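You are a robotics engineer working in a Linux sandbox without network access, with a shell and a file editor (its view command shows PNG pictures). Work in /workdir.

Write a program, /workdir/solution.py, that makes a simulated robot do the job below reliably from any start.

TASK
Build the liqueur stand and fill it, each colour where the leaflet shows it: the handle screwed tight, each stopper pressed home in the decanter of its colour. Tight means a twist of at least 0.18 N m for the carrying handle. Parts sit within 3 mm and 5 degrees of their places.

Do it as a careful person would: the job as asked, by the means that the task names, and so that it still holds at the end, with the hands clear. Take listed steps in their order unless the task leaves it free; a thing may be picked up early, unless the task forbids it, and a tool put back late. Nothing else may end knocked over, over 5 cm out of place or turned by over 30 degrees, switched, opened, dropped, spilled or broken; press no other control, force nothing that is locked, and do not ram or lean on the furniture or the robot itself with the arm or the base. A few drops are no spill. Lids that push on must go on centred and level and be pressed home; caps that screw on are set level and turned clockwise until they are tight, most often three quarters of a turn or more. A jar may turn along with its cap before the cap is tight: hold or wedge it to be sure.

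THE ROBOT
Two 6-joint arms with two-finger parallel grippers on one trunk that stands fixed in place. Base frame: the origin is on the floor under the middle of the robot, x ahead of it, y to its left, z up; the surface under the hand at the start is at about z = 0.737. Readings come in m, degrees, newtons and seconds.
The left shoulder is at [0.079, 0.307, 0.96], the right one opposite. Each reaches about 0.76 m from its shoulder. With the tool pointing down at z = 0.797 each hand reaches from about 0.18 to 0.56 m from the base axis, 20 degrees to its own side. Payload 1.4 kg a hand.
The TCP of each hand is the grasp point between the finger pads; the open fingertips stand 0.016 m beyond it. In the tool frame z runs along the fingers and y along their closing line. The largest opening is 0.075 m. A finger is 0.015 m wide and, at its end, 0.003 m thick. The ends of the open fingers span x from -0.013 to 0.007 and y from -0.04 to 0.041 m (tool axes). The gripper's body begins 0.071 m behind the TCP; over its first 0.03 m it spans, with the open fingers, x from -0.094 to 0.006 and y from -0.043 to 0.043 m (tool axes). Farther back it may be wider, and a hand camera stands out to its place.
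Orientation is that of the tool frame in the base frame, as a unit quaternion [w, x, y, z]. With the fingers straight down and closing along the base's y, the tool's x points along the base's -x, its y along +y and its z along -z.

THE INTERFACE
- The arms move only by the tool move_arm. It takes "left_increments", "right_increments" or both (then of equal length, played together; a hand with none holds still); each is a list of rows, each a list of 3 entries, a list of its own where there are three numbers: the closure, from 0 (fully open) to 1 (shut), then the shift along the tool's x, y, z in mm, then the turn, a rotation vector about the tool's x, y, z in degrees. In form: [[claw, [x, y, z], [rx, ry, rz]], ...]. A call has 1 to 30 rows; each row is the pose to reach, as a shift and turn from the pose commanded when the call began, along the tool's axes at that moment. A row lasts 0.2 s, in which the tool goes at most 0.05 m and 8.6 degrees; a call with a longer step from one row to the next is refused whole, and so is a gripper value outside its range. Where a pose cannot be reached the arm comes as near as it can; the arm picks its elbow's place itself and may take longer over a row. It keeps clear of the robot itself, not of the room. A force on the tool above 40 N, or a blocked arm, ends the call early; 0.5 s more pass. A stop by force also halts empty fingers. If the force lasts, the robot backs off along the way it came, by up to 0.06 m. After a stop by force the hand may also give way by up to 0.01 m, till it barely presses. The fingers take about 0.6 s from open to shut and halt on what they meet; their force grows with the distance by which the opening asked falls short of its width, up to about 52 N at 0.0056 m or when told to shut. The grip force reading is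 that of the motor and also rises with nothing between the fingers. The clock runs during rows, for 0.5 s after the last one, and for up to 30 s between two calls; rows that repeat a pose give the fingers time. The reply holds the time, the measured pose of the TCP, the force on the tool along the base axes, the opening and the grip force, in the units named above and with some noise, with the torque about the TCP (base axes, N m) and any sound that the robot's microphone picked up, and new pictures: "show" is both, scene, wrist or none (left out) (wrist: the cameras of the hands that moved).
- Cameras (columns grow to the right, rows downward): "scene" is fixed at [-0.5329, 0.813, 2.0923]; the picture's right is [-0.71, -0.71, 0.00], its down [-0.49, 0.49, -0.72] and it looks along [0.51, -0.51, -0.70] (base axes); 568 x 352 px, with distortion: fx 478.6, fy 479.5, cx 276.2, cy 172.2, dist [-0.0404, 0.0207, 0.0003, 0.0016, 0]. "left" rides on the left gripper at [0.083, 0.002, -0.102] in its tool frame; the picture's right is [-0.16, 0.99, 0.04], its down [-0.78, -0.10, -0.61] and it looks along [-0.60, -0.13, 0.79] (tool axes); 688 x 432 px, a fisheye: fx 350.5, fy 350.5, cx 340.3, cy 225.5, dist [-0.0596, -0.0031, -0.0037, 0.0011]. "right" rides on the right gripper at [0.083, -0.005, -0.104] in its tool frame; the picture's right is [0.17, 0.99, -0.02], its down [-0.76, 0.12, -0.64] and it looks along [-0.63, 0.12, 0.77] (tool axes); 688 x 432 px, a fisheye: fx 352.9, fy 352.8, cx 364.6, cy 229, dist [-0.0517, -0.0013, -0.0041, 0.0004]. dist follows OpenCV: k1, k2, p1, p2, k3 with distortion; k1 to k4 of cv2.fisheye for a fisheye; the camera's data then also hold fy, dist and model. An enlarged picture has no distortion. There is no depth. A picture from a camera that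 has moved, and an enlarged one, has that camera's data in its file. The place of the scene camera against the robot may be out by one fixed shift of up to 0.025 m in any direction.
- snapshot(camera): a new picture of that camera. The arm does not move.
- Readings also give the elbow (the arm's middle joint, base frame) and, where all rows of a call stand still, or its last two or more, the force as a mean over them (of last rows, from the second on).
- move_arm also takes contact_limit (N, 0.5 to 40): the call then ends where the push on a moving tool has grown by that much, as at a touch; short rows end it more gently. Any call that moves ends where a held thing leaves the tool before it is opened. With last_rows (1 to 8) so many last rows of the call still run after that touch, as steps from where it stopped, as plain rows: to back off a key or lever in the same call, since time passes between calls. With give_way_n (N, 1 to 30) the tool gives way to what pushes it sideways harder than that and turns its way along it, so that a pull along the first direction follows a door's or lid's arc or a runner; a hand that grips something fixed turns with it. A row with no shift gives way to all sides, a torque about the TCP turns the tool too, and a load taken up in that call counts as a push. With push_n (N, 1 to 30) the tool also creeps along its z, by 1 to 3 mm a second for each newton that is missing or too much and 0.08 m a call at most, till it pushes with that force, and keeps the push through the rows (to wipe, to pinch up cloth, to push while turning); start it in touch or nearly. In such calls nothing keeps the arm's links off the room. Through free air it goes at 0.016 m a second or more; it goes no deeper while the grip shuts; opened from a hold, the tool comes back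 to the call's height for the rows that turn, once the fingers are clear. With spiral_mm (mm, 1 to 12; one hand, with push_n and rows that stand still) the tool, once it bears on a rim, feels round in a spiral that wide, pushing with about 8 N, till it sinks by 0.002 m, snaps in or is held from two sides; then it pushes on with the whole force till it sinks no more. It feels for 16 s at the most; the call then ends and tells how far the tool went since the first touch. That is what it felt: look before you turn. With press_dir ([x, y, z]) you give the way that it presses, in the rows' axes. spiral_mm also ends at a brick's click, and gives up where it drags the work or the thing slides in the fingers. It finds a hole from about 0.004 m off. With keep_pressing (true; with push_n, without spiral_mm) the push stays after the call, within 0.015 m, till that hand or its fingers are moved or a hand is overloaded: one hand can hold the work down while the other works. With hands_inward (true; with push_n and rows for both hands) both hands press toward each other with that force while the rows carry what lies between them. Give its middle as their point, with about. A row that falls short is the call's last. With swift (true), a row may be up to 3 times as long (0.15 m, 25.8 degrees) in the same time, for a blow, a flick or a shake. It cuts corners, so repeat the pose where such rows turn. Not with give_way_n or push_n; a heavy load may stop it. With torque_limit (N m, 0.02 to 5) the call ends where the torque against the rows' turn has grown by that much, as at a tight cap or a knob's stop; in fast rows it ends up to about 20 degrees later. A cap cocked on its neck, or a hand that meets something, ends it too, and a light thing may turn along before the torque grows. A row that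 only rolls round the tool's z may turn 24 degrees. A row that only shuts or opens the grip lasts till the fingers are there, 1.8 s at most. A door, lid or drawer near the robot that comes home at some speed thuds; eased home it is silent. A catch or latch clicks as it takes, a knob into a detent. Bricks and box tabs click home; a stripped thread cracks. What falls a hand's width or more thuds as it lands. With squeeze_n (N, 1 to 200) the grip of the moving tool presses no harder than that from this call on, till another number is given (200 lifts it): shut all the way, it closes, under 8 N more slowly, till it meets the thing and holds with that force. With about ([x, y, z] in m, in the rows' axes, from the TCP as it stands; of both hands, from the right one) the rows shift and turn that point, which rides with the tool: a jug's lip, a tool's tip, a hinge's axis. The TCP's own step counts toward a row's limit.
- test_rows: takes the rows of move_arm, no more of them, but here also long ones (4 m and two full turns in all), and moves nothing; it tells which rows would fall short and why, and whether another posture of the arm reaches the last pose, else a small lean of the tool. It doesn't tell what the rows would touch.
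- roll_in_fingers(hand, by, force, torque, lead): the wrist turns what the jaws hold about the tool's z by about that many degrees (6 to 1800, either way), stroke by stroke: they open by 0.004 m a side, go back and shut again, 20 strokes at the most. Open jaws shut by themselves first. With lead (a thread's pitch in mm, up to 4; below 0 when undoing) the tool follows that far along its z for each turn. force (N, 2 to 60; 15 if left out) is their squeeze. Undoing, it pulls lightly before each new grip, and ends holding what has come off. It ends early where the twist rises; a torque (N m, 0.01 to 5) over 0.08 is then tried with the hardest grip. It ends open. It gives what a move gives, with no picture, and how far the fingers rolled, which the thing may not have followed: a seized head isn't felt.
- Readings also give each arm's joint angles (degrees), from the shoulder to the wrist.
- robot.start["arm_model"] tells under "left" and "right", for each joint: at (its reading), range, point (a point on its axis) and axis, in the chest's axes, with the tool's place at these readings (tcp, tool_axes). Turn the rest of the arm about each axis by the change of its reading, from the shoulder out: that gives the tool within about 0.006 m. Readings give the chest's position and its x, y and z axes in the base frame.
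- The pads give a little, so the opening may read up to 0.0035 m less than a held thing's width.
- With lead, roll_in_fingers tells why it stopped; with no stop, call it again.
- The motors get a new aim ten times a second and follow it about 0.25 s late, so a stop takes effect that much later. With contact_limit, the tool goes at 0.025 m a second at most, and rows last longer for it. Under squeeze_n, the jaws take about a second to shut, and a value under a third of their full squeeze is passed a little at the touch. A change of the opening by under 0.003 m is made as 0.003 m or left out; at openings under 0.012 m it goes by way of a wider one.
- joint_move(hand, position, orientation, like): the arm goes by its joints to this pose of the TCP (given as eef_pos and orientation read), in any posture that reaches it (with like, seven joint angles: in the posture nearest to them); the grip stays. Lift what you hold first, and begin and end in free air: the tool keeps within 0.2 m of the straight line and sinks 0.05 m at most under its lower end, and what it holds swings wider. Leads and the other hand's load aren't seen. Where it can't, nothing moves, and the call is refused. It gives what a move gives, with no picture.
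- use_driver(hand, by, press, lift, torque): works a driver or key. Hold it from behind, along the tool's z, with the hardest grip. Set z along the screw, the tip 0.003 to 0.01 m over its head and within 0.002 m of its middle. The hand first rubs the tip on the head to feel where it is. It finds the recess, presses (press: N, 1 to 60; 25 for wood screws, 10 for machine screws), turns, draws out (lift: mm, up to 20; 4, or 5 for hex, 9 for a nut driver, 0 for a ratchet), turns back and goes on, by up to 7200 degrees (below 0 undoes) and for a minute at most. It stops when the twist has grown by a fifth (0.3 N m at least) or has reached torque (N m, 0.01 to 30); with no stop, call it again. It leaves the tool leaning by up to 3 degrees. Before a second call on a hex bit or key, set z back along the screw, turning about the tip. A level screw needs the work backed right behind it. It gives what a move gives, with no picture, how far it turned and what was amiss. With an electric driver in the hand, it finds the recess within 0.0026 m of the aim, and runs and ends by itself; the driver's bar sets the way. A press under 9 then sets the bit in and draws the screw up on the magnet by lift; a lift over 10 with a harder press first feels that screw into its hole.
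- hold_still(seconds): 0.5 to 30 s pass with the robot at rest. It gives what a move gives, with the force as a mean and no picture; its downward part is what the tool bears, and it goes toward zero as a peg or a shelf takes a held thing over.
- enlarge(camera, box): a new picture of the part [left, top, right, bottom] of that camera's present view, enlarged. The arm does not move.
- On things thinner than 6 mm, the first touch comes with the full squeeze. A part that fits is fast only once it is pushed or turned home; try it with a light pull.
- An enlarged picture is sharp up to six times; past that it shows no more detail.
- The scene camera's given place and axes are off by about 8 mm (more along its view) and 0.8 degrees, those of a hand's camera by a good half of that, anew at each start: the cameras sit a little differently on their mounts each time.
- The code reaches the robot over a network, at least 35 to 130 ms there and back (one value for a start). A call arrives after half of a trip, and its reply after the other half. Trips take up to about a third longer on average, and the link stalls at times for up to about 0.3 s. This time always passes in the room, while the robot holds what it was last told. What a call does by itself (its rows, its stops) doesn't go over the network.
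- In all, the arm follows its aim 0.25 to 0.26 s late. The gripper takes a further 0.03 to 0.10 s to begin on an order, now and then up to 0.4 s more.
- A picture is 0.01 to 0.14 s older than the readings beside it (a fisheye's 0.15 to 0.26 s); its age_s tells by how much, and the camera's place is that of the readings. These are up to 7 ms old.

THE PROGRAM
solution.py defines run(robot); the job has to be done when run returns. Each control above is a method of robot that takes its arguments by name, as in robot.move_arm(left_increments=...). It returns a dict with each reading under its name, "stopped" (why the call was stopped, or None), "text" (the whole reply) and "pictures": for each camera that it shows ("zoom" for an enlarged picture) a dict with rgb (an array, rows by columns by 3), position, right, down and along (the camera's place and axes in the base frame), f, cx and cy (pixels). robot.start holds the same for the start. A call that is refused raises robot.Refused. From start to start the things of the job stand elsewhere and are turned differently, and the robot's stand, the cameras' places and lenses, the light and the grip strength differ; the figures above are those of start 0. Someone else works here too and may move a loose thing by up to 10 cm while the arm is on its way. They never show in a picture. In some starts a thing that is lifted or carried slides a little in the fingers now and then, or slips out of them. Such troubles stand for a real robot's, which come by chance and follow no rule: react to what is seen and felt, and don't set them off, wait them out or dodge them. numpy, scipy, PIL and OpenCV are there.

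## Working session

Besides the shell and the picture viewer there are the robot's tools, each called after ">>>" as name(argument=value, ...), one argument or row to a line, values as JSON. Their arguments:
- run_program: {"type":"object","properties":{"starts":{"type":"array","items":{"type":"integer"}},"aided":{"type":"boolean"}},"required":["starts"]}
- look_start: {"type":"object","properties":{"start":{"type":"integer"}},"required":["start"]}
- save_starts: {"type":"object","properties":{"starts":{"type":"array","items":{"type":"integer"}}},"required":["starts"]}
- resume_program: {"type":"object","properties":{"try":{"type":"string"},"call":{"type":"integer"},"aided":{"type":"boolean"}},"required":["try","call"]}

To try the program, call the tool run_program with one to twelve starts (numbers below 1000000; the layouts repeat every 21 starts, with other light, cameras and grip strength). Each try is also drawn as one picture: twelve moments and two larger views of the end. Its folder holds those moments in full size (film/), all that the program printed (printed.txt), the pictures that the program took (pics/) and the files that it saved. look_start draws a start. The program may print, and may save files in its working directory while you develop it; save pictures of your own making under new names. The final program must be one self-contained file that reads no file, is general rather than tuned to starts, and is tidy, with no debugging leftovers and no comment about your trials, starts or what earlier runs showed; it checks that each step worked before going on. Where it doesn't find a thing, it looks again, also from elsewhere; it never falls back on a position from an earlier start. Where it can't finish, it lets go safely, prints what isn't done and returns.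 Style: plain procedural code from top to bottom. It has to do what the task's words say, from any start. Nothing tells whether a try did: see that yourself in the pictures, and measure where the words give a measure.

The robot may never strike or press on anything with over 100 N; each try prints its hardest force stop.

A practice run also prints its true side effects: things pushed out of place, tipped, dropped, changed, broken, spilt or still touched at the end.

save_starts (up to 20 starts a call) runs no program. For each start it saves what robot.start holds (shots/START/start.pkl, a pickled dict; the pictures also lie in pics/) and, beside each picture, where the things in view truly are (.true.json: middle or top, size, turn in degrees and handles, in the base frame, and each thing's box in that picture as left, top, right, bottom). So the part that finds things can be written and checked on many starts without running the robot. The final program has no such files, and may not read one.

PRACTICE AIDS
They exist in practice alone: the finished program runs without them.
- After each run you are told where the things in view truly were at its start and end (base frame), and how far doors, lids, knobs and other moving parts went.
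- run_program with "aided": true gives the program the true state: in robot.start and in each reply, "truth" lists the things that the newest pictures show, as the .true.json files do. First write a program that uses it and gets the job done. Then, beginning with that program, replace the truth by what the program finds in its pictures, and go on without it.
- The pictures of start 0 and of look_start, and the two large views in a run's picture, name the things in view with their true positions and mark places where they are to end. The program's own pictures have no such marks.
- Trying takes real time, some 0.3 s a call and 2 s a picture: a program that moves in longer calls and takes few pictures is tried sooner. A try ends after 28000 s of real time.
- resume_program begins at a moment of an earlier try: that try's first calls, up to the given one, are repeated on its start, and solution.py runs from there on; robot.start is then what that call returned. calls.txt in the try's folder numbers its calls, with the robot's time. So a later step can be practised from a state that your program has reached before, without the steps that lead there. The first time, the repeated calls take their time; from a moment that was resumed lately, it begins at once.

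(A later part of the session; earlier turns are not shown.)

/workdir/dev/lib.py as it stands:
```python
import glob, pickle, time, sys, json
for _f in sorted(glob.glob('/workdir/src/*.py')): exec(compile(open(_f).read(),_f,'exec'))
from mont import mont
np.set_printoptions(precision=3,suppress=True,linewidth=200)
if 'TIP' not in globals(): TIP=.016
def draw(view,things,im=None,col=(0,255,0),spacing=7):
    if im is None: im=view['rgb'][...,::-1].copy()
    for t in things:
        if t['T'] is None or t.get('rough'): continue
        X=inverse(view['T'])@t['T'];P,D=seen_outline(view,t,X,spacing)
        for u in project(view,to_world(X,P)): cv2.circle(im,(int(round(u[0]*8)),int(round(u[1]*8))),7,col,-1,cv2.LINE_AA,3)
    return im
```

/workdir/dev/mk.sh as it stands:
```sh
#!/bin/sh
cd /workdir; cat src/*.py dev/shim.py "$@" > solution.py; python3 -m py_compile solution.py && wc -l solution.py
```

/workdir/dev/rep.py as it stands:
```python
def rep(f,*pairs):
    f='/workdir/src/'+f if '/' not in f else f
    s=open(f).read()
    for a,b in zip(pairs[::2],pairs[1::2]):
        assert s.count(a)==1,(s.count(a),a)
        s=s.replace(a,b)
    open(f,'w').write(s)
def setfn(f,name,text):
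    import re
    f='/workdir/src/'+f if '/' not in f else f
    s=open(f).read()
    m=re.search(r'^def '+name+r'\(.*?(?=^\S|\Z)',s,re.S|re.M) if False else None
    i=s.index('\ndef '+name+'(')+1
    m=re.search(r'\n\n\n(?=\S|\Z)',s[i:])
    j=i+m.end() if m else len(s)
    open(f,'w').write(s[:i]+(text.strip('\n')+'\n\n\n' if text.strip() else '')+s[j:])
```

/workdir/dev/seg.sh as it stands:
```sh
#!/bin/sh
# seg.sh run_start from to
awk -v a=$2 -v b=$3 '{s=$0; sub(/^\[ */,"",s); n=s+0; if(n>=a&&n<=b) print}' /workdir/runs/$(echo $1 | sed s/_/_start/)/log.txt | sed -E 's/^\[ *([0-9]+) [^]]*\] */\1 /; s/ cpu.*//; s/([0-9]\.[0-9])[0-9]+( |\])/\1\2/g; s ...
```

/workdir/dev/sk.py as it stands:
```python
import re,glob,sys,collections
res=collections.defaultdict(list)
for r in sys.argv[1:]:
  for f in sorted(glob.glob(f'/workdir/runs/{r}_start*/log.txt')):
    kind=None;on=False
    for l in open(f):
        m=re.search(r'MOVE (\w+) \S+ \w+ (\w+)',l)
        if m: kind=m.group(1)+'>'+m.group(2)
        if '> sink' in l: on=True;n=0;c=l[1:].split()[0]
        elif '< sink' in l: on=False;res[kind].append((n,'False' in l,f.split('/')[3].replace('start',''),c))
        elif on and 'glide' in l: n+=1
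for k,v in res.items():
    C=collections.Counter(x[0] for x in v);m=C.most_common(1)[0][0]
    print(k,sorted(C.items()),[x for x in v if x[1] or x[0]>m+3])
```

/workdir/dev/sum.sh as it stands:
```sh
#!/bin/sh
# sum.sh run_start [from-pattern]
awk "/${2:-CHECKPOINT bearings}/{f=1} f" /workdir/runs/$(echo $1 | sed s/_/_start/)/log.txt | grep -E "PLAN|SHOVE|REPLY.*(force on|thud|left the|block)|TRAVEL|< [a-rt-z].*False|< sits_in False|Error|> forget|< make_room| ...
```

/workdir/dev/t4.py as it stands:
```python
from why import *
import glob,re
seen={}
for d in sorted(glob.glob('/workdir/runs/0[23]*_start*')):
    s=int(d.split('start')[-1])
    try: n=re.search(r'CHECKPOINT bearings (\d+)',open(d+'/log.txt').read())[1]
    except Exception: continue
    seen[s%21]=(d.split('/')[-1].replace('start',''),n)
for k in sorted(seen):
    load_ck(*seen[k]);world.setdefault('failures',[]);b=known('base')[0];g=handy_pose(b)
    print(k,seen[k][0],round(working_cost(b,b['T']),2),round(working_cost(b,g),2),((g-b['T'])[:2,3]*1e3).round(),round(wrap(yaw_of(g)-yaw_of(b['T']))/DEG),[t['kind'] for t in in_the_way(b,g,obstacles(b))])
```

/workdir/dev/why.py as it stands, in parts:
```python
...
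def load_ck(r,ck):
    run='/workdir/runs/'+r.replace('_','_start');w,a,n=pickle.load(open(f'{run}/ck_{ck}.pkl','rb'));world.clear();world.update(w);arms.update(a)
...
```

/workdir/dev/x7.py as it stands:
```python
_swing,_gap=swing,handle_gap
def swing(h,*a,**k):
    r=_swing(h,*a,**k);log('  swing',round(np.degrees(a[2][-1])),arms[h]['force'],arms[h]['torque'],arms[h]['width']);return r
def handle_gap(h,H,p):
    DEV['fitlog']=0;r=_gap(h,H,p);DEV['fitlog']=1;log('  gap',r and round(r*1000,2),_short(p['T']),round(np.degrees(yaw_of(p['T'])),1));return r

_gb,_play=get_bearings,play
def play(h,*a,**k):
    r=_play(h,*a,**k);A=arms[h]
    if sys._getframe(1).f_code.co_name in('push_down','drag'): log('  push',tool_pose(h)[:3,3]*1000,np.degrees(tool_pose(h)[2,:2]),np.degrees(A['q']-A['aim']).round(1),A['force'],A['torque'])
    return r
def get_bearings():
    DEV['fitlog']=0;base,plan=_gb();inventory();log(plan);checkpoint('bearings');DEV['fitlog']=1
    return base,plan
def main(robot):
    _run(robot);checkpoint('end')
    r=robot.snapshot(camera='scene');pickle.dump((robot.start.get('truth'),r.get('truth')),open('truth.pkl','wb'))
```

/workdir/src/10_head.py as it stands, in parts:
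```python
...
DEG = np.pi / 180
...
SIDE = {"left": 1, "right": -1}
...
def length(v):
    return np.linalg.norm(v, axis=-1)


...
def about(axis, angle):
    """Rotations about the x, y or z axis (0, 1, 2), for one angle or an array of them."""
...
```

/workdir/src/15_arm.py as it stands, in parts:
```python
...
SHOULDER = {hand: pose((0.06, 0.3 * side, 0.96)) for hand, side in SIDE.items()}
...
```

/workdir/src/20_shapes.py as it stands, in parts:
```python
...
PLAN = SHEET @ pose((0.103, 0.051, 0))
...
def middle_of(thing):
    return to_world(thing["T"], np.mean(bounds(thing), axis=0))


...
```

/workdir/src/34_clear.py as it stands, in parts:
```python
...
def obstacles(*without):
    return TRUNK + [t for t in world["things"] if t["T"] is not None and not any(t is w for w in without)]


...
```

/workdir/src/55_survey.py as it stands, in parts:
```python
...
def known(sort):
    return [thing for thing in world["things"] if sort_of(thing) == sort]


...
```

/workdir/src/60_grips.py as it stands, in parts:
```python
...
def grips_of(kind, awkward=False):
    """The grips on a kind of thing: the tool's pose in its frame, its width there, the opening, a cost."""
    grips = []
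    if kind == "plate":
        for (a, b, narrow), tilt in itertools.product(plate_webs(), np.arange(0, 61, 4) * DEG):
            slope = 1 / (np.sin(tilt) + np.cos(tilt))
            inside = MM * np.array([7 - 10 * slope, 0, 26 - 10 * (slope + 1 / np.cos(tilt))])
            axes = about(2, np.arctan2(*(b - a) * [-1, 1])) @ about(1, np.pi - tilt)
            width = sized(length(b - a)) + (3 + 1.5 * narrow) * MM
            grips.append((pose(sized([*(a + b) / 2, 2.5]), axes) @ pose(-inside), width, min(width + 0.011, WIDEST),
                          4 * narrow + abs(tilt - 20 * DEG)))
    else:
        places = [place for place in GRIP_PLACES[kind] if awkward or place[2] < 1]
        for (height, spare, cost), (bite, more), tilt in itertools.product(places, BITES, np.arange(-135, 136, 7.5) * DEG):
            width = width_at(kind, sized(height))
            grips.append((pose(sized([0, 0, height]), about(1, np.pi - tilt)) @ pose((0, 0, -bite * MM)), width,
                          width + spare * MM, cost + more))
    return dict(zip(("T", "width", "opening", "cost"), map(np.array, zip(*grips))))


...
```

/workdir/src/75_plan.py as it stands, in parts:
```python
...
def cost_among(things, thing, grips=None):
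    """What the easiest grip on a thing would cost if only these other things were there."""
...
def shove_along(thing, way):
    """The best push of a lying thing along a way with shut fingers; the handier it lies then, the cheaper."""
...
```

```bash
cd /workdir/dev; cat > br.sh <<'E'
#!/bin/sh
for r in "$@"; do echo -n "$r: "; ./sum.sh $r | awk '/PLAN/{printf "%s %s%s%s | ",$1,substr($3,1,3),$4,($6=="direct"?"":">");next} /find_stand|make_room/{next} {printf "**%s | ",substr($0,1,4) substr($0,length($0)>45?length($0)-30:5)}'; echo; done
E
chmod +x br.sh; ./br.sh 030_183 030_187 030_172 030_170 030_182 030_205
```

```text
030_183: 107 pil1.39 | 134 pil1.39 | 159 pil0.94 | 185 pil1.52 | 210 pla9.21> | 231 pla2.82 | **235 > forget glasspink | 320 han1.06 | 474 gla1.03 | 497 gla1.01 | **501 > forget glasspink | **502 > forget glasspink | **504 > forget glasspink | **504 < pick False | 508 gla1.25 | **511 > forget glassblue | 534 gla1.16 | 558 gla1.62 | 581 gla1.16 | 609 gla1.52 | 632 dec0.73 | 657 dec0.9 | 688 sto1.5 | 737 sto2.32 | 
030_187: 82 pil1.43 | 107 pil1.23 | 133 pil0.81 | 160 pil5.59> | 181 pil2.79 | 231 pla2.69> | 251 pla1.13 | 279 han4.05> | 299 han1.0 | 444 gla1.03 | 467 gla1.14 | 490 gla1.38 | 514 gla1.27 | **518 > forget glasspink | **518 < pick False | 518 gla1.33 | 543 gla1.25 | 576 gla0.93 | 600 dec1.18 | 645 dec0.4 | 667 sto6.26> | 686 sto1.76 | 732 sto1.64 | 
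030_172: 85 pil1.51 | 107 pil1.38 | 130 pil1.01 | 157 pil1.28 | 209 pla1.14 | 294 han7.85 | 422 gla1.62 | 446 gla1.42 | 470 gla4.89 | 498 gla1.14 | 523 gla1.24 | **533 ght hand): the held thing left  | **534 > forget glasspink | **534 < pick False | 538 gla1.35 | 561 gla1.5 | 586 dec1.16 | 613 dec0.47 | 638 sto2.42 | 686 sto1.63 | 
030_170: 123 pil1.32 | 147 pil1.09 | 169 pil1.1 | **179 t hand): the held thing left th | **180 > forget pillarbrass | **180 < pick False | 183 pil1.1 | 204 pil0.89 | 227 pla3.07> | 246 pla1.28 | 335 han1.02 | 455 gla1.11 | 481 gla1.09 | 507 gla1.12 | 530 gla0.83 | 552 gla0.82 | 576 gla1.01 | 603 dec0.53 | 628 dec0.65 | 652 sto2.13 | 697 sto1.41 | 
030_182: 89 pil1.35 | 113 pil1.12 | 138 pil0.76 | 160 pil8.89> | **180 > forget pillarbrass | **180 < sits_in False | 183 pil3.88 | 215 pla5.67 | 254 han0.9 | 392 gla0.98 | 417 gla0.83 | 442 gla1.03 | 466 gla1.22 | 494 gla1.01 | 521 gla0.82 | 545 dec0.98 | 572 dec0.4 | 594 sto3.6> | 613 sto1.52 | 668 sto1.35 | 
030_205: **156 > forget stopperblue | **156 < sits_in False | 159 pil1.27 | 188 pil1.15 | 222 pil0.88 | 249 pil0.82 | 277 pla1.44 | 363 han1.42 | 
```

```bash
cd /workdir/runs; for d in 02[4-9]_* 030_*; do grep -h -A60 "MOVE plate" $d/log.txt 2>/dev/null | awk -v d=$d '/MOVE plate/{if(m)print d,m,best; m=$0; sub(/.*MOVE plate/,"",m); best=0;on=1} /in_hand plate/&&on{for(i=1;i<=NF;i++) if($i=="plate"){split($(i+1),a,"/"); if(a[1]>best)best=a[1]}} /< pick/{on=0} END{if(m)print d,m,best}'; done | sed -E 's/([0-9]\.[0-9][0-9])[0-9]+/\1/g; s/  +/ /g; s/\[ /[/g' | awk '{print}' | sed -E 's/(base|table) \[[^]]*\]/\1/' | awk '$(NF-1)<60 || $NF<0.6'
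```

```text
024_start108 1.22 left base [0.31 0.35 -0.88] [-0.76 0.65 -0. ] grip [-26.06 34.19 8.71] 51 0.76
024_start121 1.22 left base [0.32 -0.35 -0.88] [0.74 0.67 -0. ] grip [26.88 35.31 8.8 ] 52 0.76
025_start128 1.44 right base [0.5 0.3 -0.81] [-0.51 0.86 -0. ] grip [27.66 -36.31 7.78] 53 0.61
025_start133 3.03 left base [0.41 0.68 -0.61] [-0.86 0.52 0. ] grip [-25.8 34.27 4.09] 52 0.31
025_start137 1.19 left base [0.4 0.24 -0.88] [-0.51 0.86 0. ] grip [-26.32 34.55 8.74] 51 0.75
027_start157 6.43 left base [0.31 -0.72 -0.62] [0.92 0.4 -0. ] grip [26.04 34.59 4.11] 52 0.33
027_start161 5.73 left base [0.53 0.36 -0.77] [-0.56 0.83 0. ] grip [27.72 -36.41 7.06] 53 0.56
029_start167 5.03 left base [0.44 -0.46 -0.77] [0.72 0.69 -0. ] grip [25.02 32.77 6.77] 49 0.63
030_start170 1.28 right base [0.55 0.32 -0.77] [-0.5 0.87 0. ] grip [-0. 3.83 7.04] 73 0.56
030_start178 6.38 left base [0.32 -0.72 -0.62] [0.92 0.4 -0. ] grip [-26.07 -34.63 4.12] 52 0.22
030_start182 5.67 left base [0.53 0.36 -0.77] [-0.56 0.83 0. ] grip [-27.72 36.42 7.06] 53 0.69
030_start183 9.21 left table [0.3 0.35 -0.88] [-0.76 0.65 0. ] grip [-25.67 33.67 8.67] 50 0.81
```

```bash
cd /workdir/dev; cat > e1.py <<'E'
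from rep import *
rep('60_grips.py','4 * narrow + abs(tilt - 20 * DEG)))','4 * narrow + abs(tilt - 20 * DEG) + (8 + 24 * narrow) * max(tilt - 42 * DEG, 0)))')
E
python3 e1.py; ./mk.sh dev/x7.py; OMP_NUM_THREADS=1 python3 t4.py | grep -v "0. 0.\] 0"
```

```text
2507 solution.py
2 030_170 6.08 2.57 [0. 0.] -24 ['glass']
4 030_172 6.16 2.54 [-29.  24.] -24 ['pillar']
6 029_153 3.35 1.71 [-20.   0.] -16 []
10 030_178 5.96 2.47 [-38.   0.] -24 ['decanter']
15 030_183 5.78 1.98 [-38.   0.] -24 ['glass', 'glass']
16 030_205 5.94 2.08 [-38.   0.] 16 ['stopper', 'pillar', 'decanter']
17 030_185 inf 2.5 [-38.   0.] -24 ['glass', 'pillar', 'pillar']
```

>>> run_program(
  starts=[199,206,226,204,174,193,208,203],
)

```text
start 199: the program ran to its end; ended at 1311 s after 864 calls; force stops 0; side effects: none; picture: runs/031_start199/film.png
truly, at the start (base frame, m): liqueur stand base middle [0.546, -0.149, 0.77], turned -91.0 degrees; brass pillar middle [0.542, 0.047, 0.76], turned -106.0 degrees; brass pillar middle [0.395, 0.107, 0.76], turned -19.0 degrees; brass pillar middle [0.579, 0.325, 0.76], turned -52.0 degrees; brass pillar middle [0.536, 0.231, 0.76], turned -74.0 degrees; gallery plate middle [0.678, 0.12, 0.76], turned 69.0 degrees; opaline glass middle [0.569, -0.345, 0.764], turned -174.0 degrees; opaline glass middle [0.587, -0.407, 0.764], turned 145.0 degrees; opaline glass middle [0.396, -0.328, 0.764], turned 72.0 degrees; opaline glass middle [0.696, -0.225, 0.764], turned -62.0 degrees; opaline glass middle [0.375, -0.46, 0.764], turned -120.0 degrees; opaline glass middle [0.66, -0.594, 0.764], turned -151.0 degrees; opaline decanter middle [0.396, -0.193, 0.796], turned -10.0 degrees; opaline decanter middle [0.642, -0.465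, 0.796], turned -20.0 degrees; carrying handle middle [0.557, -0.497, 0.752], turned -111.0 degrees; stopper middle [0.523, 0.146, 0.748], turned 91.0 degrees
truly, at the end (base frame, m): liqueur stand base middle [0.509, -0.15, 0.77], turned -115.0 degrees; brass pillar middle [0.529, -0.277, 0.771], turned -159.0 degrees; brass pillar middle [0.401, -0.218, 0.771], turned -24.0 degrees; brass pillar middle [0.618, -0.083, 0.771], turned -100.0 degrees; brass pillar middle [0.489, -0.024, 0.771], turned -130.0 degrees; gallery plate middle [0.509, -0.151, 0.79], turned 65.0 degrees; opaline glass middle [0.537, -0.229, 0.788], turned -164.0 degrees; opaline glass middle [0.586, -0.121, 0.788], turned 168.0 degrees; opaline glass middle [0.562, -0.176, 0.788], turned -108.0 degrees; opaline glass middle [0.456, -0.127, 0.788], turned -108.0 degrees; opaline glass middle [0.432, -0.182, 0.788], turned -86.0 degrees; opaline glass middle [0.482, -0.073, 0.788], turned -118.0 degrees; opaline decanter middle [0.531, -0.099, 0.82], turned -15.0 degrees; opaline decanter middle [0.486, -0.203, 0.82], turned 52.0 degrees; carrying handle middle [0.509, -0.15, 0.854], turned -100.0 degrees; stopper middle [0.531, -0.099, 0.886], turned 177.0 degrees
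The stand is built and filled.

start 206: the program ran to its end; ended at 1125 s after 731 calls; force stops 0; side effects: none; picture: runs/031_start206/film.png
truly, at the start (base frame, m): liqueur stand base middle [0.639, 0.03, 0.764], turned -97.0 degrees; brass pillar middle [0.453, 0.327, 0.756], turned 146.0 degrees; brass pillar middle [0.462, 0.134, 0.756], turned 107.0 degrees; brass pillar middle [0.531, 0.141, 0.756], turned -17.0 degrees; brass pillar middle [0.485, 0.01, 0.756], turned 177.0 degrees; gallery plate middle [0.693, 0.285, 0.756], turned -107.0 degrees; opaline glass middle [0.447, 0.087, 0.759], turned 73.0 degrees; opaline glass middle [0.458, -0.088, 0.759], turned -107.0 degrees; opaline glass middle [0.403, -0.183, 0.759], turned -59.0 degrees; opaline glass middle [0.481, -0.037, 0.759], turned -77.0 degrees; opaline glass middle [0.666, -0.247, 0.759], turned 53.0 degrees; opaline glass middle [0.565, -0.156, 0.759], turned 82.0 degrees; opaline decanter middle [0.747, -0.408, 0.788], turned -9.0 degrees; opaline decanter middle [0.672, -0.16, 0.788], turned 133.0 degrees; carrying handle middle [0.535, -0.365, 0.748], turned -35.0 degrees; stopper middle [0.469, 0.39, 0.744], turned -119.0 degrees
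truly, at the end (base frame, m): liqueur stand base middle [0.601, 0.033, 0.764], turned -120.0 degrees; brass pillar middle [0.594, 0.149, 0.766], turned 166.0 degrees; brass pillar middle [0.705, 0.085, 0.766], turned 135.0 degrees; brass pillar middle [0.608, -0.083, 0.766], turned -75.0 degrees; brass pillar middle [0.498, -0.019, 0.766], turned 135.0 degrees; gallery plate middle [0.601, 0.033, 0.782], turned -120.0 degrees; opaline glass middle [0.648, 0.007, 0.781], turned 76.0 degrees; opaline glass middle [0.619, -0.04, 0.781], turned -153.0 degrees; opaline glass middle [0.675, 0.053, 0.781], turned -44.0 degrees; opaline glass middle [0.584, 0.105, 0.781], turned -60.0 degrees; opaline glass middle [0.556, 0.059, 0.781], turned 46.0 degrees; opaline glass middle [0.529, 0.012, 0.781], turned 68.0 degrees; opaline decanter middle [0.626, 0.078, 0.81], turned -4.0 degrees; opaline decanter middle [0.576, -0.012, 0.81], turned 23.0 degrees; carrying handle middle [0.601, 0.033, 0.84], turned -44.0 degrees; stopper middle [0.626, 0.078, 0.869], turned 26.0 degrees
The stand is built and filled.

start 226: the program ran to its end; ended at 1208 s after 722 calls; force stops 0; side effects: none; picture: runs/031_start226/film.png
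truly, at the start (base frame, m): liqueur stand base middle [0.546, -0.074, 0.773], turned 93.0 degrees; brass pillar middle [0.455, 0.251, 0.763], turned 171.0 degrees; brass pillar middle [0.41, 0.012, 0.763], turned 158.0 degrees; brass pillar middle [0.452, 0.197, 0.763], turned 125.0 degrees; brass pillar middle [0.367, 0.046, 0.763], turned 150.0 degrees; gallery plate middle [0.588, 0.25, 0.761], turned -92.0 degrees; opaline glass middle [0.743, -0.289, 0.767], turned 106.0 degrees; opaline glass middle [0.707, -0.127, 0.767], turned -74.0 degrees; opaline glass middle [0.483, -0.516, 0.767], turned -73.0 degrees; opaline glass middle [0.417, -0.273, 0.767], turned -77.0 degrees; opaline glass middle [0.65, -0.253, 0.767], turned 77.0 degrees; opaline glass middle [0.479, -0.256, 0.767], turned -51.0 degrees; opaline decanter middle [0.505, -0.407, 0.799], turned -53.0 degrees; opaline decanter middle [0.402, -0.083, 0.799], turned 176.0 degrees; carrying handle middle [0.652, -0.426, 0.755], turned -128.0 degrees; stopper middle [0.419, -0.216, 0.751], turned -87.0 degrees
truly, at the end (base frame, m): liqueur stand base middle [0.509, -0.075, 0.773], turned 110.0 degrees; brass pillar middle [0.539, 0.048, 0.774], turned 155.0 degrees; brass pillar middle [0.479, -0.198, 0.774], turned -26.0 degrees; brass pillar middle [0.408, 0.001, 0.774], turned -25.0 degrees; brass pillar middle [0.61, -0.151, 0.774], turned 125.0 degrees; gallery plate middle [0.509, -0.075, 0.792], turned -70.0 degrees; opaline glass middle [0.544, 0.001, 0.791], turned 97.0 degrees; opaline glass middle [0.584, -0.111, 0.791], turned -48.0 degrees; opaline glass middle [0.564, -0.056, 0.791], turned -29.0 degrees; opaline glass middle [0.475, -0.15, 0.791], turned 121.0 degrees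; opaline glass middle [0.435, -0.038, 0.791], turned 157.0 degrees; opaline glass middle [0.456, -0.095, 0.791], turned 171.0 degrees; opaline decanter middle [0.491, -0.022, 0.822], turned -106.0 degrees; opaline decanter middle [0.528, -0.128, 0.822], turned -81.0 degrees; carrying handle middle [0.509, -0.075, 0.856], turned 53.0 degrees; stopper middle [0.548, -0.31, 0.75], turned -150.0 degrees
Not done: pressing the stoppers home, and all that follows it.

start 204: the program ran to its end; ended at 1471 s after 913 calls; force stops 0; side effects: none; picture: runs/031_start204/film.png
truly, at the start (base frame, m): liqueur stand base middle [0.546, -0.078, 0.773], turned -87.0 degrees; brass pillar middle [0.48, 0.22, 0.763], turned -88.0 degrees; brass pillar middle [0.357, 0.295, 0.763], turned 100.0 degrees; brass pillar middle [0.359, 0.361, 0.763], turned -43.0 degrees; brass pillar middle [0.553, 0.088, 0.763], turned -85.0 degrees; gallery plate middle [0.625, 0.257, 0.764], turned -84.0 degrees; opaline glass middle [0.41, 0.025, 0.767], turned -15.0 degrees; opaline glass middle [0.653, -0.262, 0.767], turned -24.0 degrees; opaline glass middle [0.601, -0.34, 0.767], turned 180.0 degrees; opaline glass middle [0.41, -0.142, 0.767], turned 101.0 degrees; opaline glass middle [0.756, -0.359, 0.767], turned 64.0 degrees; opaline glass middle [0.526, -0.407, 0.767], turned 7.0 degrees; opaline decanter middle [0.732, -0.132, 0.797], turned 23.0 degrees; opaline decanter middle [0.516, -0.255, 0.797], turned -88.0 degrees; carrying handle middle [0.404, -0.378, 0.756], turned -92.0 degrees; stopper middle [0.466, 0.324, 0.752], turned -64.0 degrees
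truly, at the end (base frame, m): liqueur stand base middle [0.512, -0.051, 0.773], turned -108.0 degrees; brass pillar middle [0.419, -0.126, 0.774], turned -93.0 degrees; brass pillar middle [0.48, 0.065, 0.774], turned -123.0 degrees; brass pillar middle [0.606, 0.024, 0.774], turned 178.0 degrees; brass pillar middle [0.544, -0.167, 0.774], turned -93.0 degrees; gallery plate middle [0.513, -0.051, 0.791], turned -108.0 degrees; opaline glass middle [0.444, -0.087, 0.79], turned -24.0 degrees; opaline glass middle [0.478, 0.018, 0.79], turned -41.0 degrees; opaline glass middle [0.461, -0.034, 0.79], turned 64.0 degrees; opaline glass middle [0.547, -0.121, 0.79], turned 129.0 degrees; opaline glass middle [0.583, -0.013, 0.79], turned 163.0 degrees; opaline glass middle [0.566, -0.068, 0.79], turned 44.0 degrees; opaline decanter middle [0.497, -0.101, 0.82], turned 57.0 degrees; opaline decanter middle [0.528, 0.0, 0.82], turned -76.0 degrees; carrying handle middle [0.512, -0.051, 0.851], turned -39.0 degrees; stopper middle [0.497, -0.101, 0.881], turned 166.0 degrees
The stand is built and filled.

start 174: the program ran to its end; ended at 1218 s after 799 calls; force stops 0; side effects: none; picture: runs/031_start174/film.png
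truly, at the start (base frame, m): liqueur stand base middle [0.51, -0.08, 0.772], turned -96.0 degrees; brass pillar middle [0.471, 0.09, 0.763], turned 66.0 degrees; brass pillar middle [0.389, 0.039, 0.763], turned 65.0 degrees; brass pillar middle [0.459, 0.376, 0.763], turned 55.0 degrees; brass pillar middle [0.641, 0.08, 0.763], turned 31.0 degrees; gallery plate middle [0.598, 0.26, 0.762], turned -74.0 degrees; opaline glass middle [0.367, -0.446, 0.767], turned -50.0 degrees; opaline glass middle [0.5, -0.467, 0.767], turned -180.0 degrees; opaline glass middle [0.679, -0.12, 0.767], turned 102.0 degrees; opaline glass middle [0.572, -0.375, 0.767], turned -68.0 degrees; opaline glass middle [0.327, -0.115, 0.767], turned -130.0 degrees; opaline glass middle [0.514, -0.276, 0.767], turned 166.0 degrees; opaline decanter middle [0.35, -0.234, 0.798], turned 154.0 degrees; opaline decanter middle [0.689, -0.025, 0.798], turned -127.0 degrees; carrying handle middle [0.42, -0.368, 0.755], turned -32.0 degrees; stopper middle [0.374, -0.06, 0.751], turned 80.0 degrees
truly, at the end (base frame, m): liqueur stand base middle [0.492, -0.077, 0.772], turned -113.0 degrees; brass pillar middle [0.514, -0.199, 0.774], turned -37.0 degrees; brass pillar middle [0.389, -0.146, 0.774], turned -158.0 degrees; brass pillar middle [0.469, 0.044, 0.774], turned -38.0 degrees; gallery plate middle [0.492, -0.078, 0.791], turned -113.0 degrees; opaline glass middle [0.544, -0.1, 0.79], turned 150.0 degrees; opaline glass middle [0.521, -0.154, 0.79], turned -138.0 degrees; opaline glass middle [0.567, -0.045, 0.79], turned 144.0 degrees; opaline glass middle [0.462, -0.002, 0.79], turned -24.0 degrees; opaline glass middle [0.441, -0.055, 0.79], turned -109.0 degrees; opaline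 glass middle [0.419, -0.11, 0.79], turned -166.0 degrees; opaline decanter middle [0.512, -0.028, 0.821], turned 132.0 degrees; opaline decanter middle [0.469, -0.128, 0.821], turned -111.0 degrees; carrying handle middle [0.492, -0.077, 0.853], turned 113.0 degrees; stopper middle [0.512, -0.028, 0.884], turned 84.0 degrees; stopper middle [0.469, -0.128, 0.884], turned 170.0 degrees
The stand is built and filled.

start 193: the program ran to its end; ended at 1221 s after 756 calls; force stops 0; side effects: none; picture: runs/031_start193/film.png
truly, at the start (base frame, m): liqueur stand base middle [0.586, -0.057, 0.778], turned -93.0 degrees; brass pillar middle [0.422, 0.436, 0.768], turned 173.0 degrees; brass pillar middle [0.484, 0.103, 0.768], turned -158.0 degrees; brass pillar middle [0.547, 0.374, 0.768], turned -168.0 degrees; brass pillar middle [0.381, 0.166, 0.768], turned 18.0 degrees; gallery plate middle [0.711, 0.292, 0.771], turned 95.0 degrees; opaline glass middle [0.433, -0.193, 0.772], turned -20.0 degrees; opaline glass middle [0.727, 0.018, 0.772], turned 70.0 degrees; opaline glass middle [0.486, -0.383, 0.772], turned 128.0 degrees; opaline glass middle [0.495, -0.229, 0.772], turned -36.0 degrees; opaline glass middle [0.427, 0.022, 0.772], turned 130.0 degrees; opaline glass middle [0.703, -0.501, 0.772], turned -6.0 degrees; opaline decanter middle [0.602, -0.357, 0.802], turned -75.0 degrees; opaline decanter middle [0.524, -0.29, 0.802], turned -99.0 degrees; carrying handle middle [0.752, -0.265, 0.76], turned 90.0 degrees; stopper middle [0.431, 0.07, 0.757], turned -63.0 degrees
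truly, at the end (base frame, m): liqueur stand base middle [0.557, -0.031, 0.778], turned -116.0 degrees; brass pillar middle [0.541, 0.088, 0.779], turned 110.0 degrees; brass pillar middle [0.573, -0.151, 0.779], turned 140.0 degrees; brass pillar middle [0.66, 0.03, 0.779], turned 138.0 degrees; brass pillar middle [0.454, -0.093, 0.779], turned -99.0 degrees; gallery plate middle [0.557, -0.032, 0.796], turned 64.0 degrees; opaline glass middle [0.484, -0.059, 0.795], turned -21.0 degrees; opaline glass middle [0.533, 0.043, 0.795], turned 96.0 degrees; opaline glass middle [0.509, -0.009, 0.795], turned 20.0 degrees; opaline glass middle [0.582, -0.106, 0.795], turned 36.0 degrees; opaline glass middle [0.631, -0.004, 0.795], turned 91.0 degrees; opaline glass middle [0.607, -0.057, 0.795], turned 84.0 degrees; opaline decanter middle [0.533, -0.081, 0.825], turned -18.0 degrees; opaline decanter middle [0.58, 0.016, 0.825], turned -153.0 degrees; carrying handle middle [0.557, -0.031, 0.856], turned 166.0 degrees; stopper middle [0.533, -0.081, 0.886], turned -173.0 degrees
The stand is built and filled.

start 208: the program ran to its end; ended at 1336 s after 846 calls; force stops 0; side effects: none; picture: runs/031_start208/film.png
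truly, at the start (base frame, m): liqueur stand base middle [0.553, -0.093, 0.778], turned -8.0 degrees; brass pillar middle [0.351, -0.016, 0.768], turned -63.0 degrees; brass pillar middle [0.411, 0.056, 0.752], turned -95.0 degrees; brass pillar middle [0.403, 0.336, 0.768], turned 172.0 degrees; brass pillar middle [0.405, 0.201, 0.768], turned 0.0 degrees; gallery plate middle [0.558, 0.16, 0.768], turned -66.0 degrees; opaline glass middle [0.728, -0.414, 0.773], turned 80.0 degrees; opaline glass middle [0.643, -0.432, 0.773], turned -72.0 degrees; opaline glass middle [0.538, -0.254, 0.773], turned -57.0 degrees; opaline glass middle [0.499, -0.408, 0.773], turned 21.0 degrees; opaline glass middle [0.389, -0.186, 0.773], turned -160.0 degrees; opaline glass middle [0.542, -0.517, 0.773], turned -88.0 degrees; opaline decanter middle [0.681, -0.282, 0.805], turned -100.0 degrees; opaline decanter middle [0.409, -0.315, 0.805], turned -34.0 degrees; carrying handle middle [0.566, -0.321, 0.76], turned 30.0 degrees; stopper middle [0.294, 0.19, 0.757], turned 12.0 degrees
truly, at the end (base frame, m): liqueur stand base middle [0.552, -0.093, 0.778], turned -7.0 degrees; brass pillar middle [0.649, -0.177, 0.78], turned -142.0 degrees; brass pillar middle [0.437, -0.149, 0.78], turned 19.0 degrees; brass pillar middle [0.455, -0.01, 0.78], turned -88.0 degrees; brass pillar middle [0.667, -0.037, 0.78], turned -50.0 degrees; gallery plate middle [0.551, -0.092, 0.798], turned -7.0 degrees; opaline glass middle [0.618, -0.041, 0.796], turned 60.0 degrees; opaline glass middle [0.558, -0.034, 0.796], turned -111.0 degrees; opaline glass middle [0.498, -0.026, 0.796], turned -18.0 degrees; opaline glass middle [0.545, -0.15, 0.796], turned -153.0 degrees; opaline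 glass middle [0.485, -0.141, 0.796], turned 172.0 degrees; opaline glass middle [0.603, -0.158, 0.796], turned -66.0 degrees; opaline decanter middle [0.495, -0.084, 0.829], turned -102.0 degrees; opaline decanter middle [0.608, -0.101, 0.829], turned 3.0 degrees; carrying handle middle [0.552, -0.093, 0.862], turned -88.0 degrees; stopper middle [0.494, -0.084, 0.895], turned -178.0 degrees
The stand is built and filled.

start 203: the program ran to its end; ended at 1165 s after 710 calls; force stops 0; side effects: none; picture: runs/031_start203/film.png
truly, at the start (base frame, m): liqueur stand base middle [0.552, -0.147, 0.784], turned -2.0 degrees; brass pillar middle [0.502, 0.04, 0.774], turned -11.0 degrees; brass pillar middle [0.389, 0.052, 0.774], turned 20.0 degrees; brass pillar middle [0.384, 0.004, 0.774], turned -144.0 degrees; brass pillar middle [0.527, 0.177, 0.757], turned 85.0 degrees; gallery plate middle [0.644, 0.116, 0.775], turned -99.0 degrees; opaline glass middle [0.432, -0.275, 0.778], turned -11.0 degrees; opaline glass middle [0.632, -0.47, 0.778], turned -132.0 degrees; opaline glass middle [0.482, -0.362, 0.778], turned 2.0 degrees; opaline glass middle [0.471, -0.415, 0.778], turned -58.0 degrees; opaline glass middle [0.56, -0.379, 0.778], turned -67.0 degrees; opaline glass middle [0.418, -0.383, 0.778], turned 1.0 degrees; opaline decanter middle [0.406, -0.498, 0.811], turned 119.0 degrees; opaline decanter middle [0.49, -0.617, 0.811], turned -103.0 degrees; carrying handle middle [0.642, -0.566, 0.766], turned -12.0 degrees; stopper middle [0.407, 0.199, 0.762], turned -42.0 degrees
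truly, at the end (base frame, m): liqueur stand base middle [0.553, -0.148, 0.784], turned -3.0 degrees; brass pillar middle [0.664, -0.081, 0.786], turned 5.0 degrees; brass pillar middle [0.658, -0.224, 0.786], turned -74.0 degrees; brass pillar middle [0.447, -0.071, 0.786], turned 14.0 degrees; brass pillar middle [0.441, -0.215, 0.786], turned 44.0 degrees; gallery plate middle [0.552, -0.148, 0.804], turned 177.0 degrees; opaline glass middle [0.554, -0.09, 0.803], turned -151.0 degrees; opaline glass middle [0.616, -0.092, 0.803], turned -153.0 degrees; opaline glass middle [0.492, -0.086, 0.803], turned -5.0 degrees; opaline glass middle [0.487, -0.205, 0.803], turned -19.0 degrees; opaline glass middle [0.61, -0.209, 0.803], turned -57.0 degrees; opaline glass middle [0.55, -0.207, 0.803], turned -163.0 degrees; opaline decanter middle [0.493, -0.147, 0.835], turned -163.0 degrees; opaline decanter middle [0.609, -0.15, 0.835], turned -55.0 degrees; carrying handle middle [0.553, -0.148, 0.87], turned 144.0 degrees; stopper middle [0.493, -0.147, 0.902], turned -80.0 degrees
The stand is built and filled.
```

```bash
cd /workdir/dev; sed -i 's/grep -E "PLAN|/grep -E "MOVE|PLAN.*inf|/' sum.sh; cat > br.sh <<'E'
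#!/bin/sh
for r in "$@"; do echo -n "$r: "; ./sum.sh $r | awk '/MOVE/{printf "%s %s%.1f%s | ",$1,substr($3,1,3),$4,($6=="table"?">":"");next} /find_stand|make_room/{next} {printf "**%s | ",substr($0,1,4) substr($0,length($0)>45?length($0)-30:5)}'; echo; done
E
./br.sh 031_226 031_199 031_204 031_208 031_203 031_174 031_193 031_206; python3 sk.py 031
```

```text
031_226: 110 dec0.3> | 128 sto0.8> | 149 pil1.3 | 175 pil1.1 | 198 pil0.9 | 222 pil0.8 | 274 pla0.9 | 360 han1.3 | 492 gla3.3 | 515 gla1.5 | 538 gla1.5 | 564 gla0.8 | 589 gla0.8 | 613 gla1.2 | 638 dec0.6 | 662 dec0.6 | **686 t None to [ 538.81 -129.71 867] | 686 sto20.5 | **701 > forget stopperblue | 704 sto19.6 | **716 > forget stopperblue | **720 t None to [ 538.81 -129.71 867] | **720 < bring None | **720 < press_home False | 
031_199: 100 dec0.3> | 151 pil1.3 | 226 pil1.4 | 249 pil0.9 | 274 pil1.0 | 296 pla4.5 | **310 < lead_in False | 316 pla3.9 | 434 han1.8 | **437 > forget glasspink | 581 gla1.2 | 604 gla1.0 | 628 gla0.9 | 651 gla1.4 | 675 gla1.4 | 702 gla0.7 | 729 dec0.4 | 753 dec0.6 | 777 sto1.5 | 821 sto1.4 | 
031_204: 134 gla0.3> | 153 gla0.3> | 203 pil1.3 | 226 pil1.5 | 251 pil0.9 | 273 pil1.4 | 297 pla0.9 | 351 han1.0 | 501 gla1.1 | 527 gla1.0 | 556 gla0.8 | 582 gla1.6 | 610 gla1.2 | **615 > forget glassblue | **616 > forget glassblue | **616 < pick False | 616 gla1.2 | **702 < lead_in False | 709 gla1.6 | 735 gla0.9 | 764 dec0.9 | **773 ght hand): the held thing left  | 789 dec0.9 | 813 sto1.5 | **817 > forget tipped rackwood | **818 > forget stopperpink | 868 sto2.0 | 
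031_208: 114 pil1.4 | 145 pil1.2 | 173 pil0.8 | 199 pil4.3> | 218 pil2.0 | **227 < pick False | 227 pil2.9 | **232 > forget glasspink | **246 < pick False | **251 > forget pillarbrass | 253 pil3.0 | **257 > forget glasspink | 279 pla3.0> | 300 pla1.4 | **304 > forget glasspink | 327 han3.6> | **347 > forget handlebrass | **347 < sits_in False | 354 han2.0 | 518 gla1.5 | 545 gla1.4 | 572 gla0.9 | 598 gla1.0 | 627 gla0.9 | 650 gla0.8 | 674 dec1.2 | 699 dec0.7 | 726 sto2.1 | 772 sto4.9> | 793 sto1.4 | 
031_203: 104 pil1.3 | 133 pil1.1 | 158 pil0.8 | 182 pil9.0> | **203 > forget pillarbrass | **203 < sits_in False | 206 pil4.8 | **211 < pick False | 211 pil6.5 | **218 < pick False | 218 pil8.1 | **222 > forget glasspink | 243 pla6.2 | 268 han1.0 | 393 gla1.2 | 416 gla1.0 | 441 gla0.8 | 464 gla1.0 | 490 gla0.8 | 514 gla0.7 | 537 dec1.1 | 566 dec0.4 | 591 sto1.4 | **595 > forget glasspink | 640 sto3.5> | 659 sto1.5 | 
031_174: 147 pil1.3 | 174 pil1.2 | 201 pil0.8 | **205 > forget glasspink | 226 pil0.8 | 254 pla0.7 | 339 han0.9 | 495 gla1.5 | 519 gla1.2 | 542 gla0.9 | 566 gla1.0 | 591 gla0.8 | 619 gla0.8 | 644 dec0.7 | 671 dec1.1 | 707 sto3.1 | 753 sto1.7 | 
031_193: 108 pil1.5 | 133 pil1.4 | **137 > forget pillarbrass | 162 pil1.0 | 188 pil1.2 | 241 pla1.5 | **268 > forget glasspink | 297 han7.3 | 432 gla1.1 | 457 gla2.8 | 483 gla1.0 | 506 gla1.5 | 529 gla1.6 | 555 gla1.1 | 578 dec1.2 | 637 dec0.5 | 661 sto2.1 | 703 sto2.2 | 
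031_206: 82 gla0.3> | 101 pil1.7 | 125 pil1.7 | 157 pil1.2 | 185 pil1.2 | 238 pla1.0 | 292 han1.6 | 435 gla2.6 | 461 gla1.7 | 487 gla1.4 | 510 gla1.6 | 533 gla1.5 | 560 gla1.2 | 585 dec1.9 | 609 dec0.7 | **620 ight hand): the held thing left | **621 > forget decanterblue | **621 < pick False | 624 dec1.1 | 646 sto3.5 | 687 sto3.1 | 
pillar>base [(2, 28), (4, 4), (9, 1), (17, 1)] [(9, True, '031_199', '175'), (17, True, '031_199', '197')]
plate>base [(1, 1), (3, 7), (9, 1), (19, 1)] [(9, True, '031_199', '332'), (19, False, '031_199', '350')]
handle>plate [(2, 7), (4, 1), (9, 1)] [(9, True, '031_174', '362')]
glass>plate [(1, 1), (3, 45), (5, 1), (7, 2), (17, 1), (25, 1)] [(17, True, '031_204', '651'), (25, True, '031_204', '676'), (7, False, '031_204', '754'), (7, False, '031_208', '617')]
decanter>plate [(3, 14), (7, 1), (9, 1), (13, 1)] [(7, False, '031_174', '697'), (9, True, '031_193', '600'), (13, False, '031_193', '621')]
stopper>decanter [(2, 14)] []
decanter>table [(1, 2)] []
pillar>table [(1, 2)] []
stopper>table [(1, 3)] []
glass>table [(1, 3)] []
plate>table [(1, 1)] []
handle>table [(1, 1)] []
```

```bash
cd /workdir/dev; ./seg.sh 031_226 109 149 | grep -E "have (stopper|glass|base|leaf)|make_room|move_away|MOVE|handy" | cut -c1-140; ./seg.sh 031_226 686 720 | grep -v -E "scan|take_stock" | awk '!(/ (in_hand|measure) /&& s[$1$2]++)' | cut -c1-140 | head -50; cat > t1.py <<'E'
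from why import *
import time
for r,n in (('031_226',149),('030_205',159),('029_184',None)):
    if n is None: continue
    load_ck(r,n)
    base=known('base')[0];goal=base['goal']
    s=max(known('stopper'),key=lambda t:t['T'][0,3]);print(r,middle_of(s),s['T'][:3,2],base['T'][:3,3],[round(length((middle_of(s)-SHOULDER[h][:3,3])[:2]),3) for h in SIDE])
    print(cost_among(obstacles(),s),cost_among([],s))
    t=time.time();print([round(shove_along(s,w)['cost'],1) for w in about(2, np.arange(0, 360, 15) * DEG)[:, 0]],time.time()-t)
E
OMP_NUM_THREADS=1 python3 t1.py | sed 's/np.float64//g'
```

```text
110 have base None [555.4 -74.6 772.6] up 0
110 have glass blue [488.1 -258.8 766.9] up 0.86
110 have glass pink [715.5 -131.3 767.4] up 0.78
110 have glass blue [659.1 -256.0 767.3] up 0.81
110 have glass pink [751.3 -293.1 767.5] up 0.79
110 have stopper pink [428.1 -217.5 752.2] lying 0.84
110 have stopper blue [718.8 -5.7 751.1] lying 0.77
110 have glass blue [426.7 -274.3 766.8] up 0.87
110 have glass pink [492.8 -517.9 767.5] up 0.76
110 have leaflet None [897.7 -39.4 885.8] up 0
110 > handy_pose base
110 < handy_pose [517.4 -74.6 738.5]
110 MOVE decanter 0.3 right table [411.7 -84.8 847.3] [0.1 0.0 -0.9] [-0.5 0.8 -0.] grip [-0.3 0. 108.4] 36
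128 MOVE stopper 0.7 right table [427.9 -212.3 759.9] [0.0 -0.2 -0.9] [1. 0.0 -0.] grip [7.7 0. 25.6] 39
149 MOVE pillar 1.2 left base [461.4 250.4 772.4] [0.6 0.0 -0.7] [-0.1 0.9 -0.] grip [-4.8 0. 33.9] 28
686 sits_in decanter 0.70/410 d [1.2 -0.9 -0.4] [0.1 -0.2 57.2] foot [502.2 -24.2 23.1]
686 sits_in decanter 0.71/410 d [0.8 -0.8 -0.3] [0.1 -0.2 57.2] foot [502.2 -24.2 23.1]
686 < sits_in True
686 < bring decanterpink
686 > press_home dictblue
686 > bring stopper dictblue
686 PLAN stopper inf None direct None to [538.8 -129.7 867.5]
686 > make_room stopperblue
686 < make_room dict
686 CHECKPOINT move stopper 686
686 MOVE stopper 20.5 left SHOVE [15.0 56.0 0.] [704.9 -23.4 757.1] [0.5 -0.7 -0.4] [0.7 0.0 0.6] grip None 0
691 measure stopper 0.82/429 d [0.9 5.8 -1.9] [-41.6 39.3 0.0] foot [734.6 -14. 10.7]
692 glide l [-5.0 0.8 -1.8] miss [-0.4 0.3 -1.2] [-0.1 -0.2 0.0] F [5.3 -2.3 -2.1] [0.0 0.0 -0.0] w 0.0 
693 glide l [24.3 2.5 -25.4] miss [-0.8 -2.9 2.8] [-0.1 -0.5 -0.0] F [-7.5 2.9 1.7] [0. -0.0 0.0] w 0.0 
694 glide l [0.8 2.9 -2.8] miss [0.3 -0.8 1.3] [-0.0 -0.0 0.1] F [-6.7 2.4 2.3] [0.0 -0.0 0.0] w 0.0 
695 measure stopper 0.79/485 d [-1.8 -2.6 1.1] [-41.4 39.5 -0.0] foot [732.7 -16.7 11.9]
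696 glide l [0.3 -1.5 -3.1] miss [0.8 0.4 1.8] [-0.0 -0.1 0.1] F [-6.6 2.2 2.2] [-0.0 -0.0 0.0] w 0.0 
697 glide l [-0.8 -0.4 -1.8] miss [0.6 0.4 1.3] [0.0 -0.2 0.0] F [-6.5 2.3 2.3] [-0.0 -0.0 0.0] w 0.0 
698 glide l [-0.6 -0.4 -1.3] miss [-0.6 0.9 -2.0] [0.0 0.1 0.0] F [5. -1.9 -0.7] [0.0 0.0 0.] w 0.0 
700 glide l [15.0 56.0 0.] miss [-1.7 0.1 -2.4] [-0.1 0.6 -0.] F [-1.6 -1.3 -0.5] [-0.0 -0.0 0.] w 0.0 
701 glide l [-26.2 -3.1 30.0] miss [0.1 2.9 -2.0] [0.0 0.2 -0.1] F [4.9 -1.3 -2.4] [0.0 -0.0 -0.0] w 0.0 
701 > forget stopperblue
701 < forget None
704 PLAN stopper 11.3 left RELAY table [728.1 12.8 760.3] [0.7 -0.4 -0.5] to [474.7 332.2 751.2]
704 > make_room stopperblue
704 < make_room dict
704 CHECKPOINT move stopper 704
704 MOVE stopper 19.5 left SHOVE [-29. -50.2 0.] [747.9 61.5 756.3] [0.6 -0.6 -0.4] [0.6 0.0 0.7] grip None 0
707 measure stopper 0.85/409 d [0.1 0.6 -2.1] [1.4 57.2 -0.] foot [738.7 4.1 9.6]
708 glide l [-2.0 -2.8 -3.8] miss [0.1 0.5 1.2] [-0.0 -0.0 -0.1] F [0.5 0.2 1.6] [-0.0 0.0 0.0] w 0.0 
709 glide l [26.4 3.1 -25.3] miss [-2.1 -3.0 0.8] [-0.1 -0.0 -0.1] F [-7.8 1.7 2.6] [-0.0 0. 0.0] w 0.0 
710 glide l [2.1 3.0 -0.8] miss [-0.6 -1.5 0.0] [-0.1 -0.1 -0.0] F [-7.9 2.1 2.2] [-0.0 0. 0.0] w 0.0 
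711 measure stopper 0.26/127 d [-2.0 -0.2 2.1] [8.2 56.7 -0.1] foot [734.2 4.1 11.7]
712 glide l [3.6 1.9 -2.7] miss [-0.4 -1.4 1.3] [-0.1 -0.1 -0.0] F [-6.9 1.6 2.2] [0. -0.0 0.0] w 0.0 
713 glide l [0.4 1.4 -1.3] miss [-0.4 0.4 -1.2] [-0.1 -0.1 -0.0] F [2.5 -1.5 -0.2] [0.0 0.1 0.1] w 0.0 
715 glide l [-29. -50.2 0.] miss [0.1 1.8 -3.0] [0.2 0.2 -0.3] F [-3.7 2.4 -0.1] [0.0 -0.0 0.0] w 0.0 
716 glide l [-29.6 -3.7 26.6] miss [-0.6 0.4 -2.7] [-0.0 -0.0 -0.0] F [10. -4.3 -5.2] [-0.0 -0.0 0.0] w 0.0 
716 > forget stopperblue
716 < forget None
720 PLAN stopper inf None direct None to [538.8 -129.7 867.5]
720 > make_room stopperblue
720 < make_room dict
720 < bring None
720 < press_home False
720 > set_aside left
720 < set_aside None
031_226 [ 0.719 -0.006  0.751] [-0.721  0.693 -0.004] [ 0.555 -0.075  0.738] [(0.726), (0.722)]
7.384576145127448 5.000686892016218
[(inf), (inf), (inf), (inf), (22.2), (21.8), (inf), (inf), (inf), (inf), (inf), (inf), (inf), (inf), (inf), (inf), (16.5), (17.6), (inf), (inf), (inf), (inf), (inf), (inf)] 2.9604995250701904
030_205 [ 0.559 -0.277  0.751] [-0.77   0.638 -0.003] [ 0.555 -0.075  0.739] [(0.763), (0.499)]
0.49907031155737913 0.49907031155737913
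[(1.0), (1.0), (0.9), (0.8), (0.8), (0.7), (0.7), (0.7), (0.7), (0.8), (0.7), inf, inf, inf, inf, (2.6), (1.4), (1.2), (1.7), (1.2), (0.8), (0.9), (1.0), (1.1)] 14.054289102554321
```

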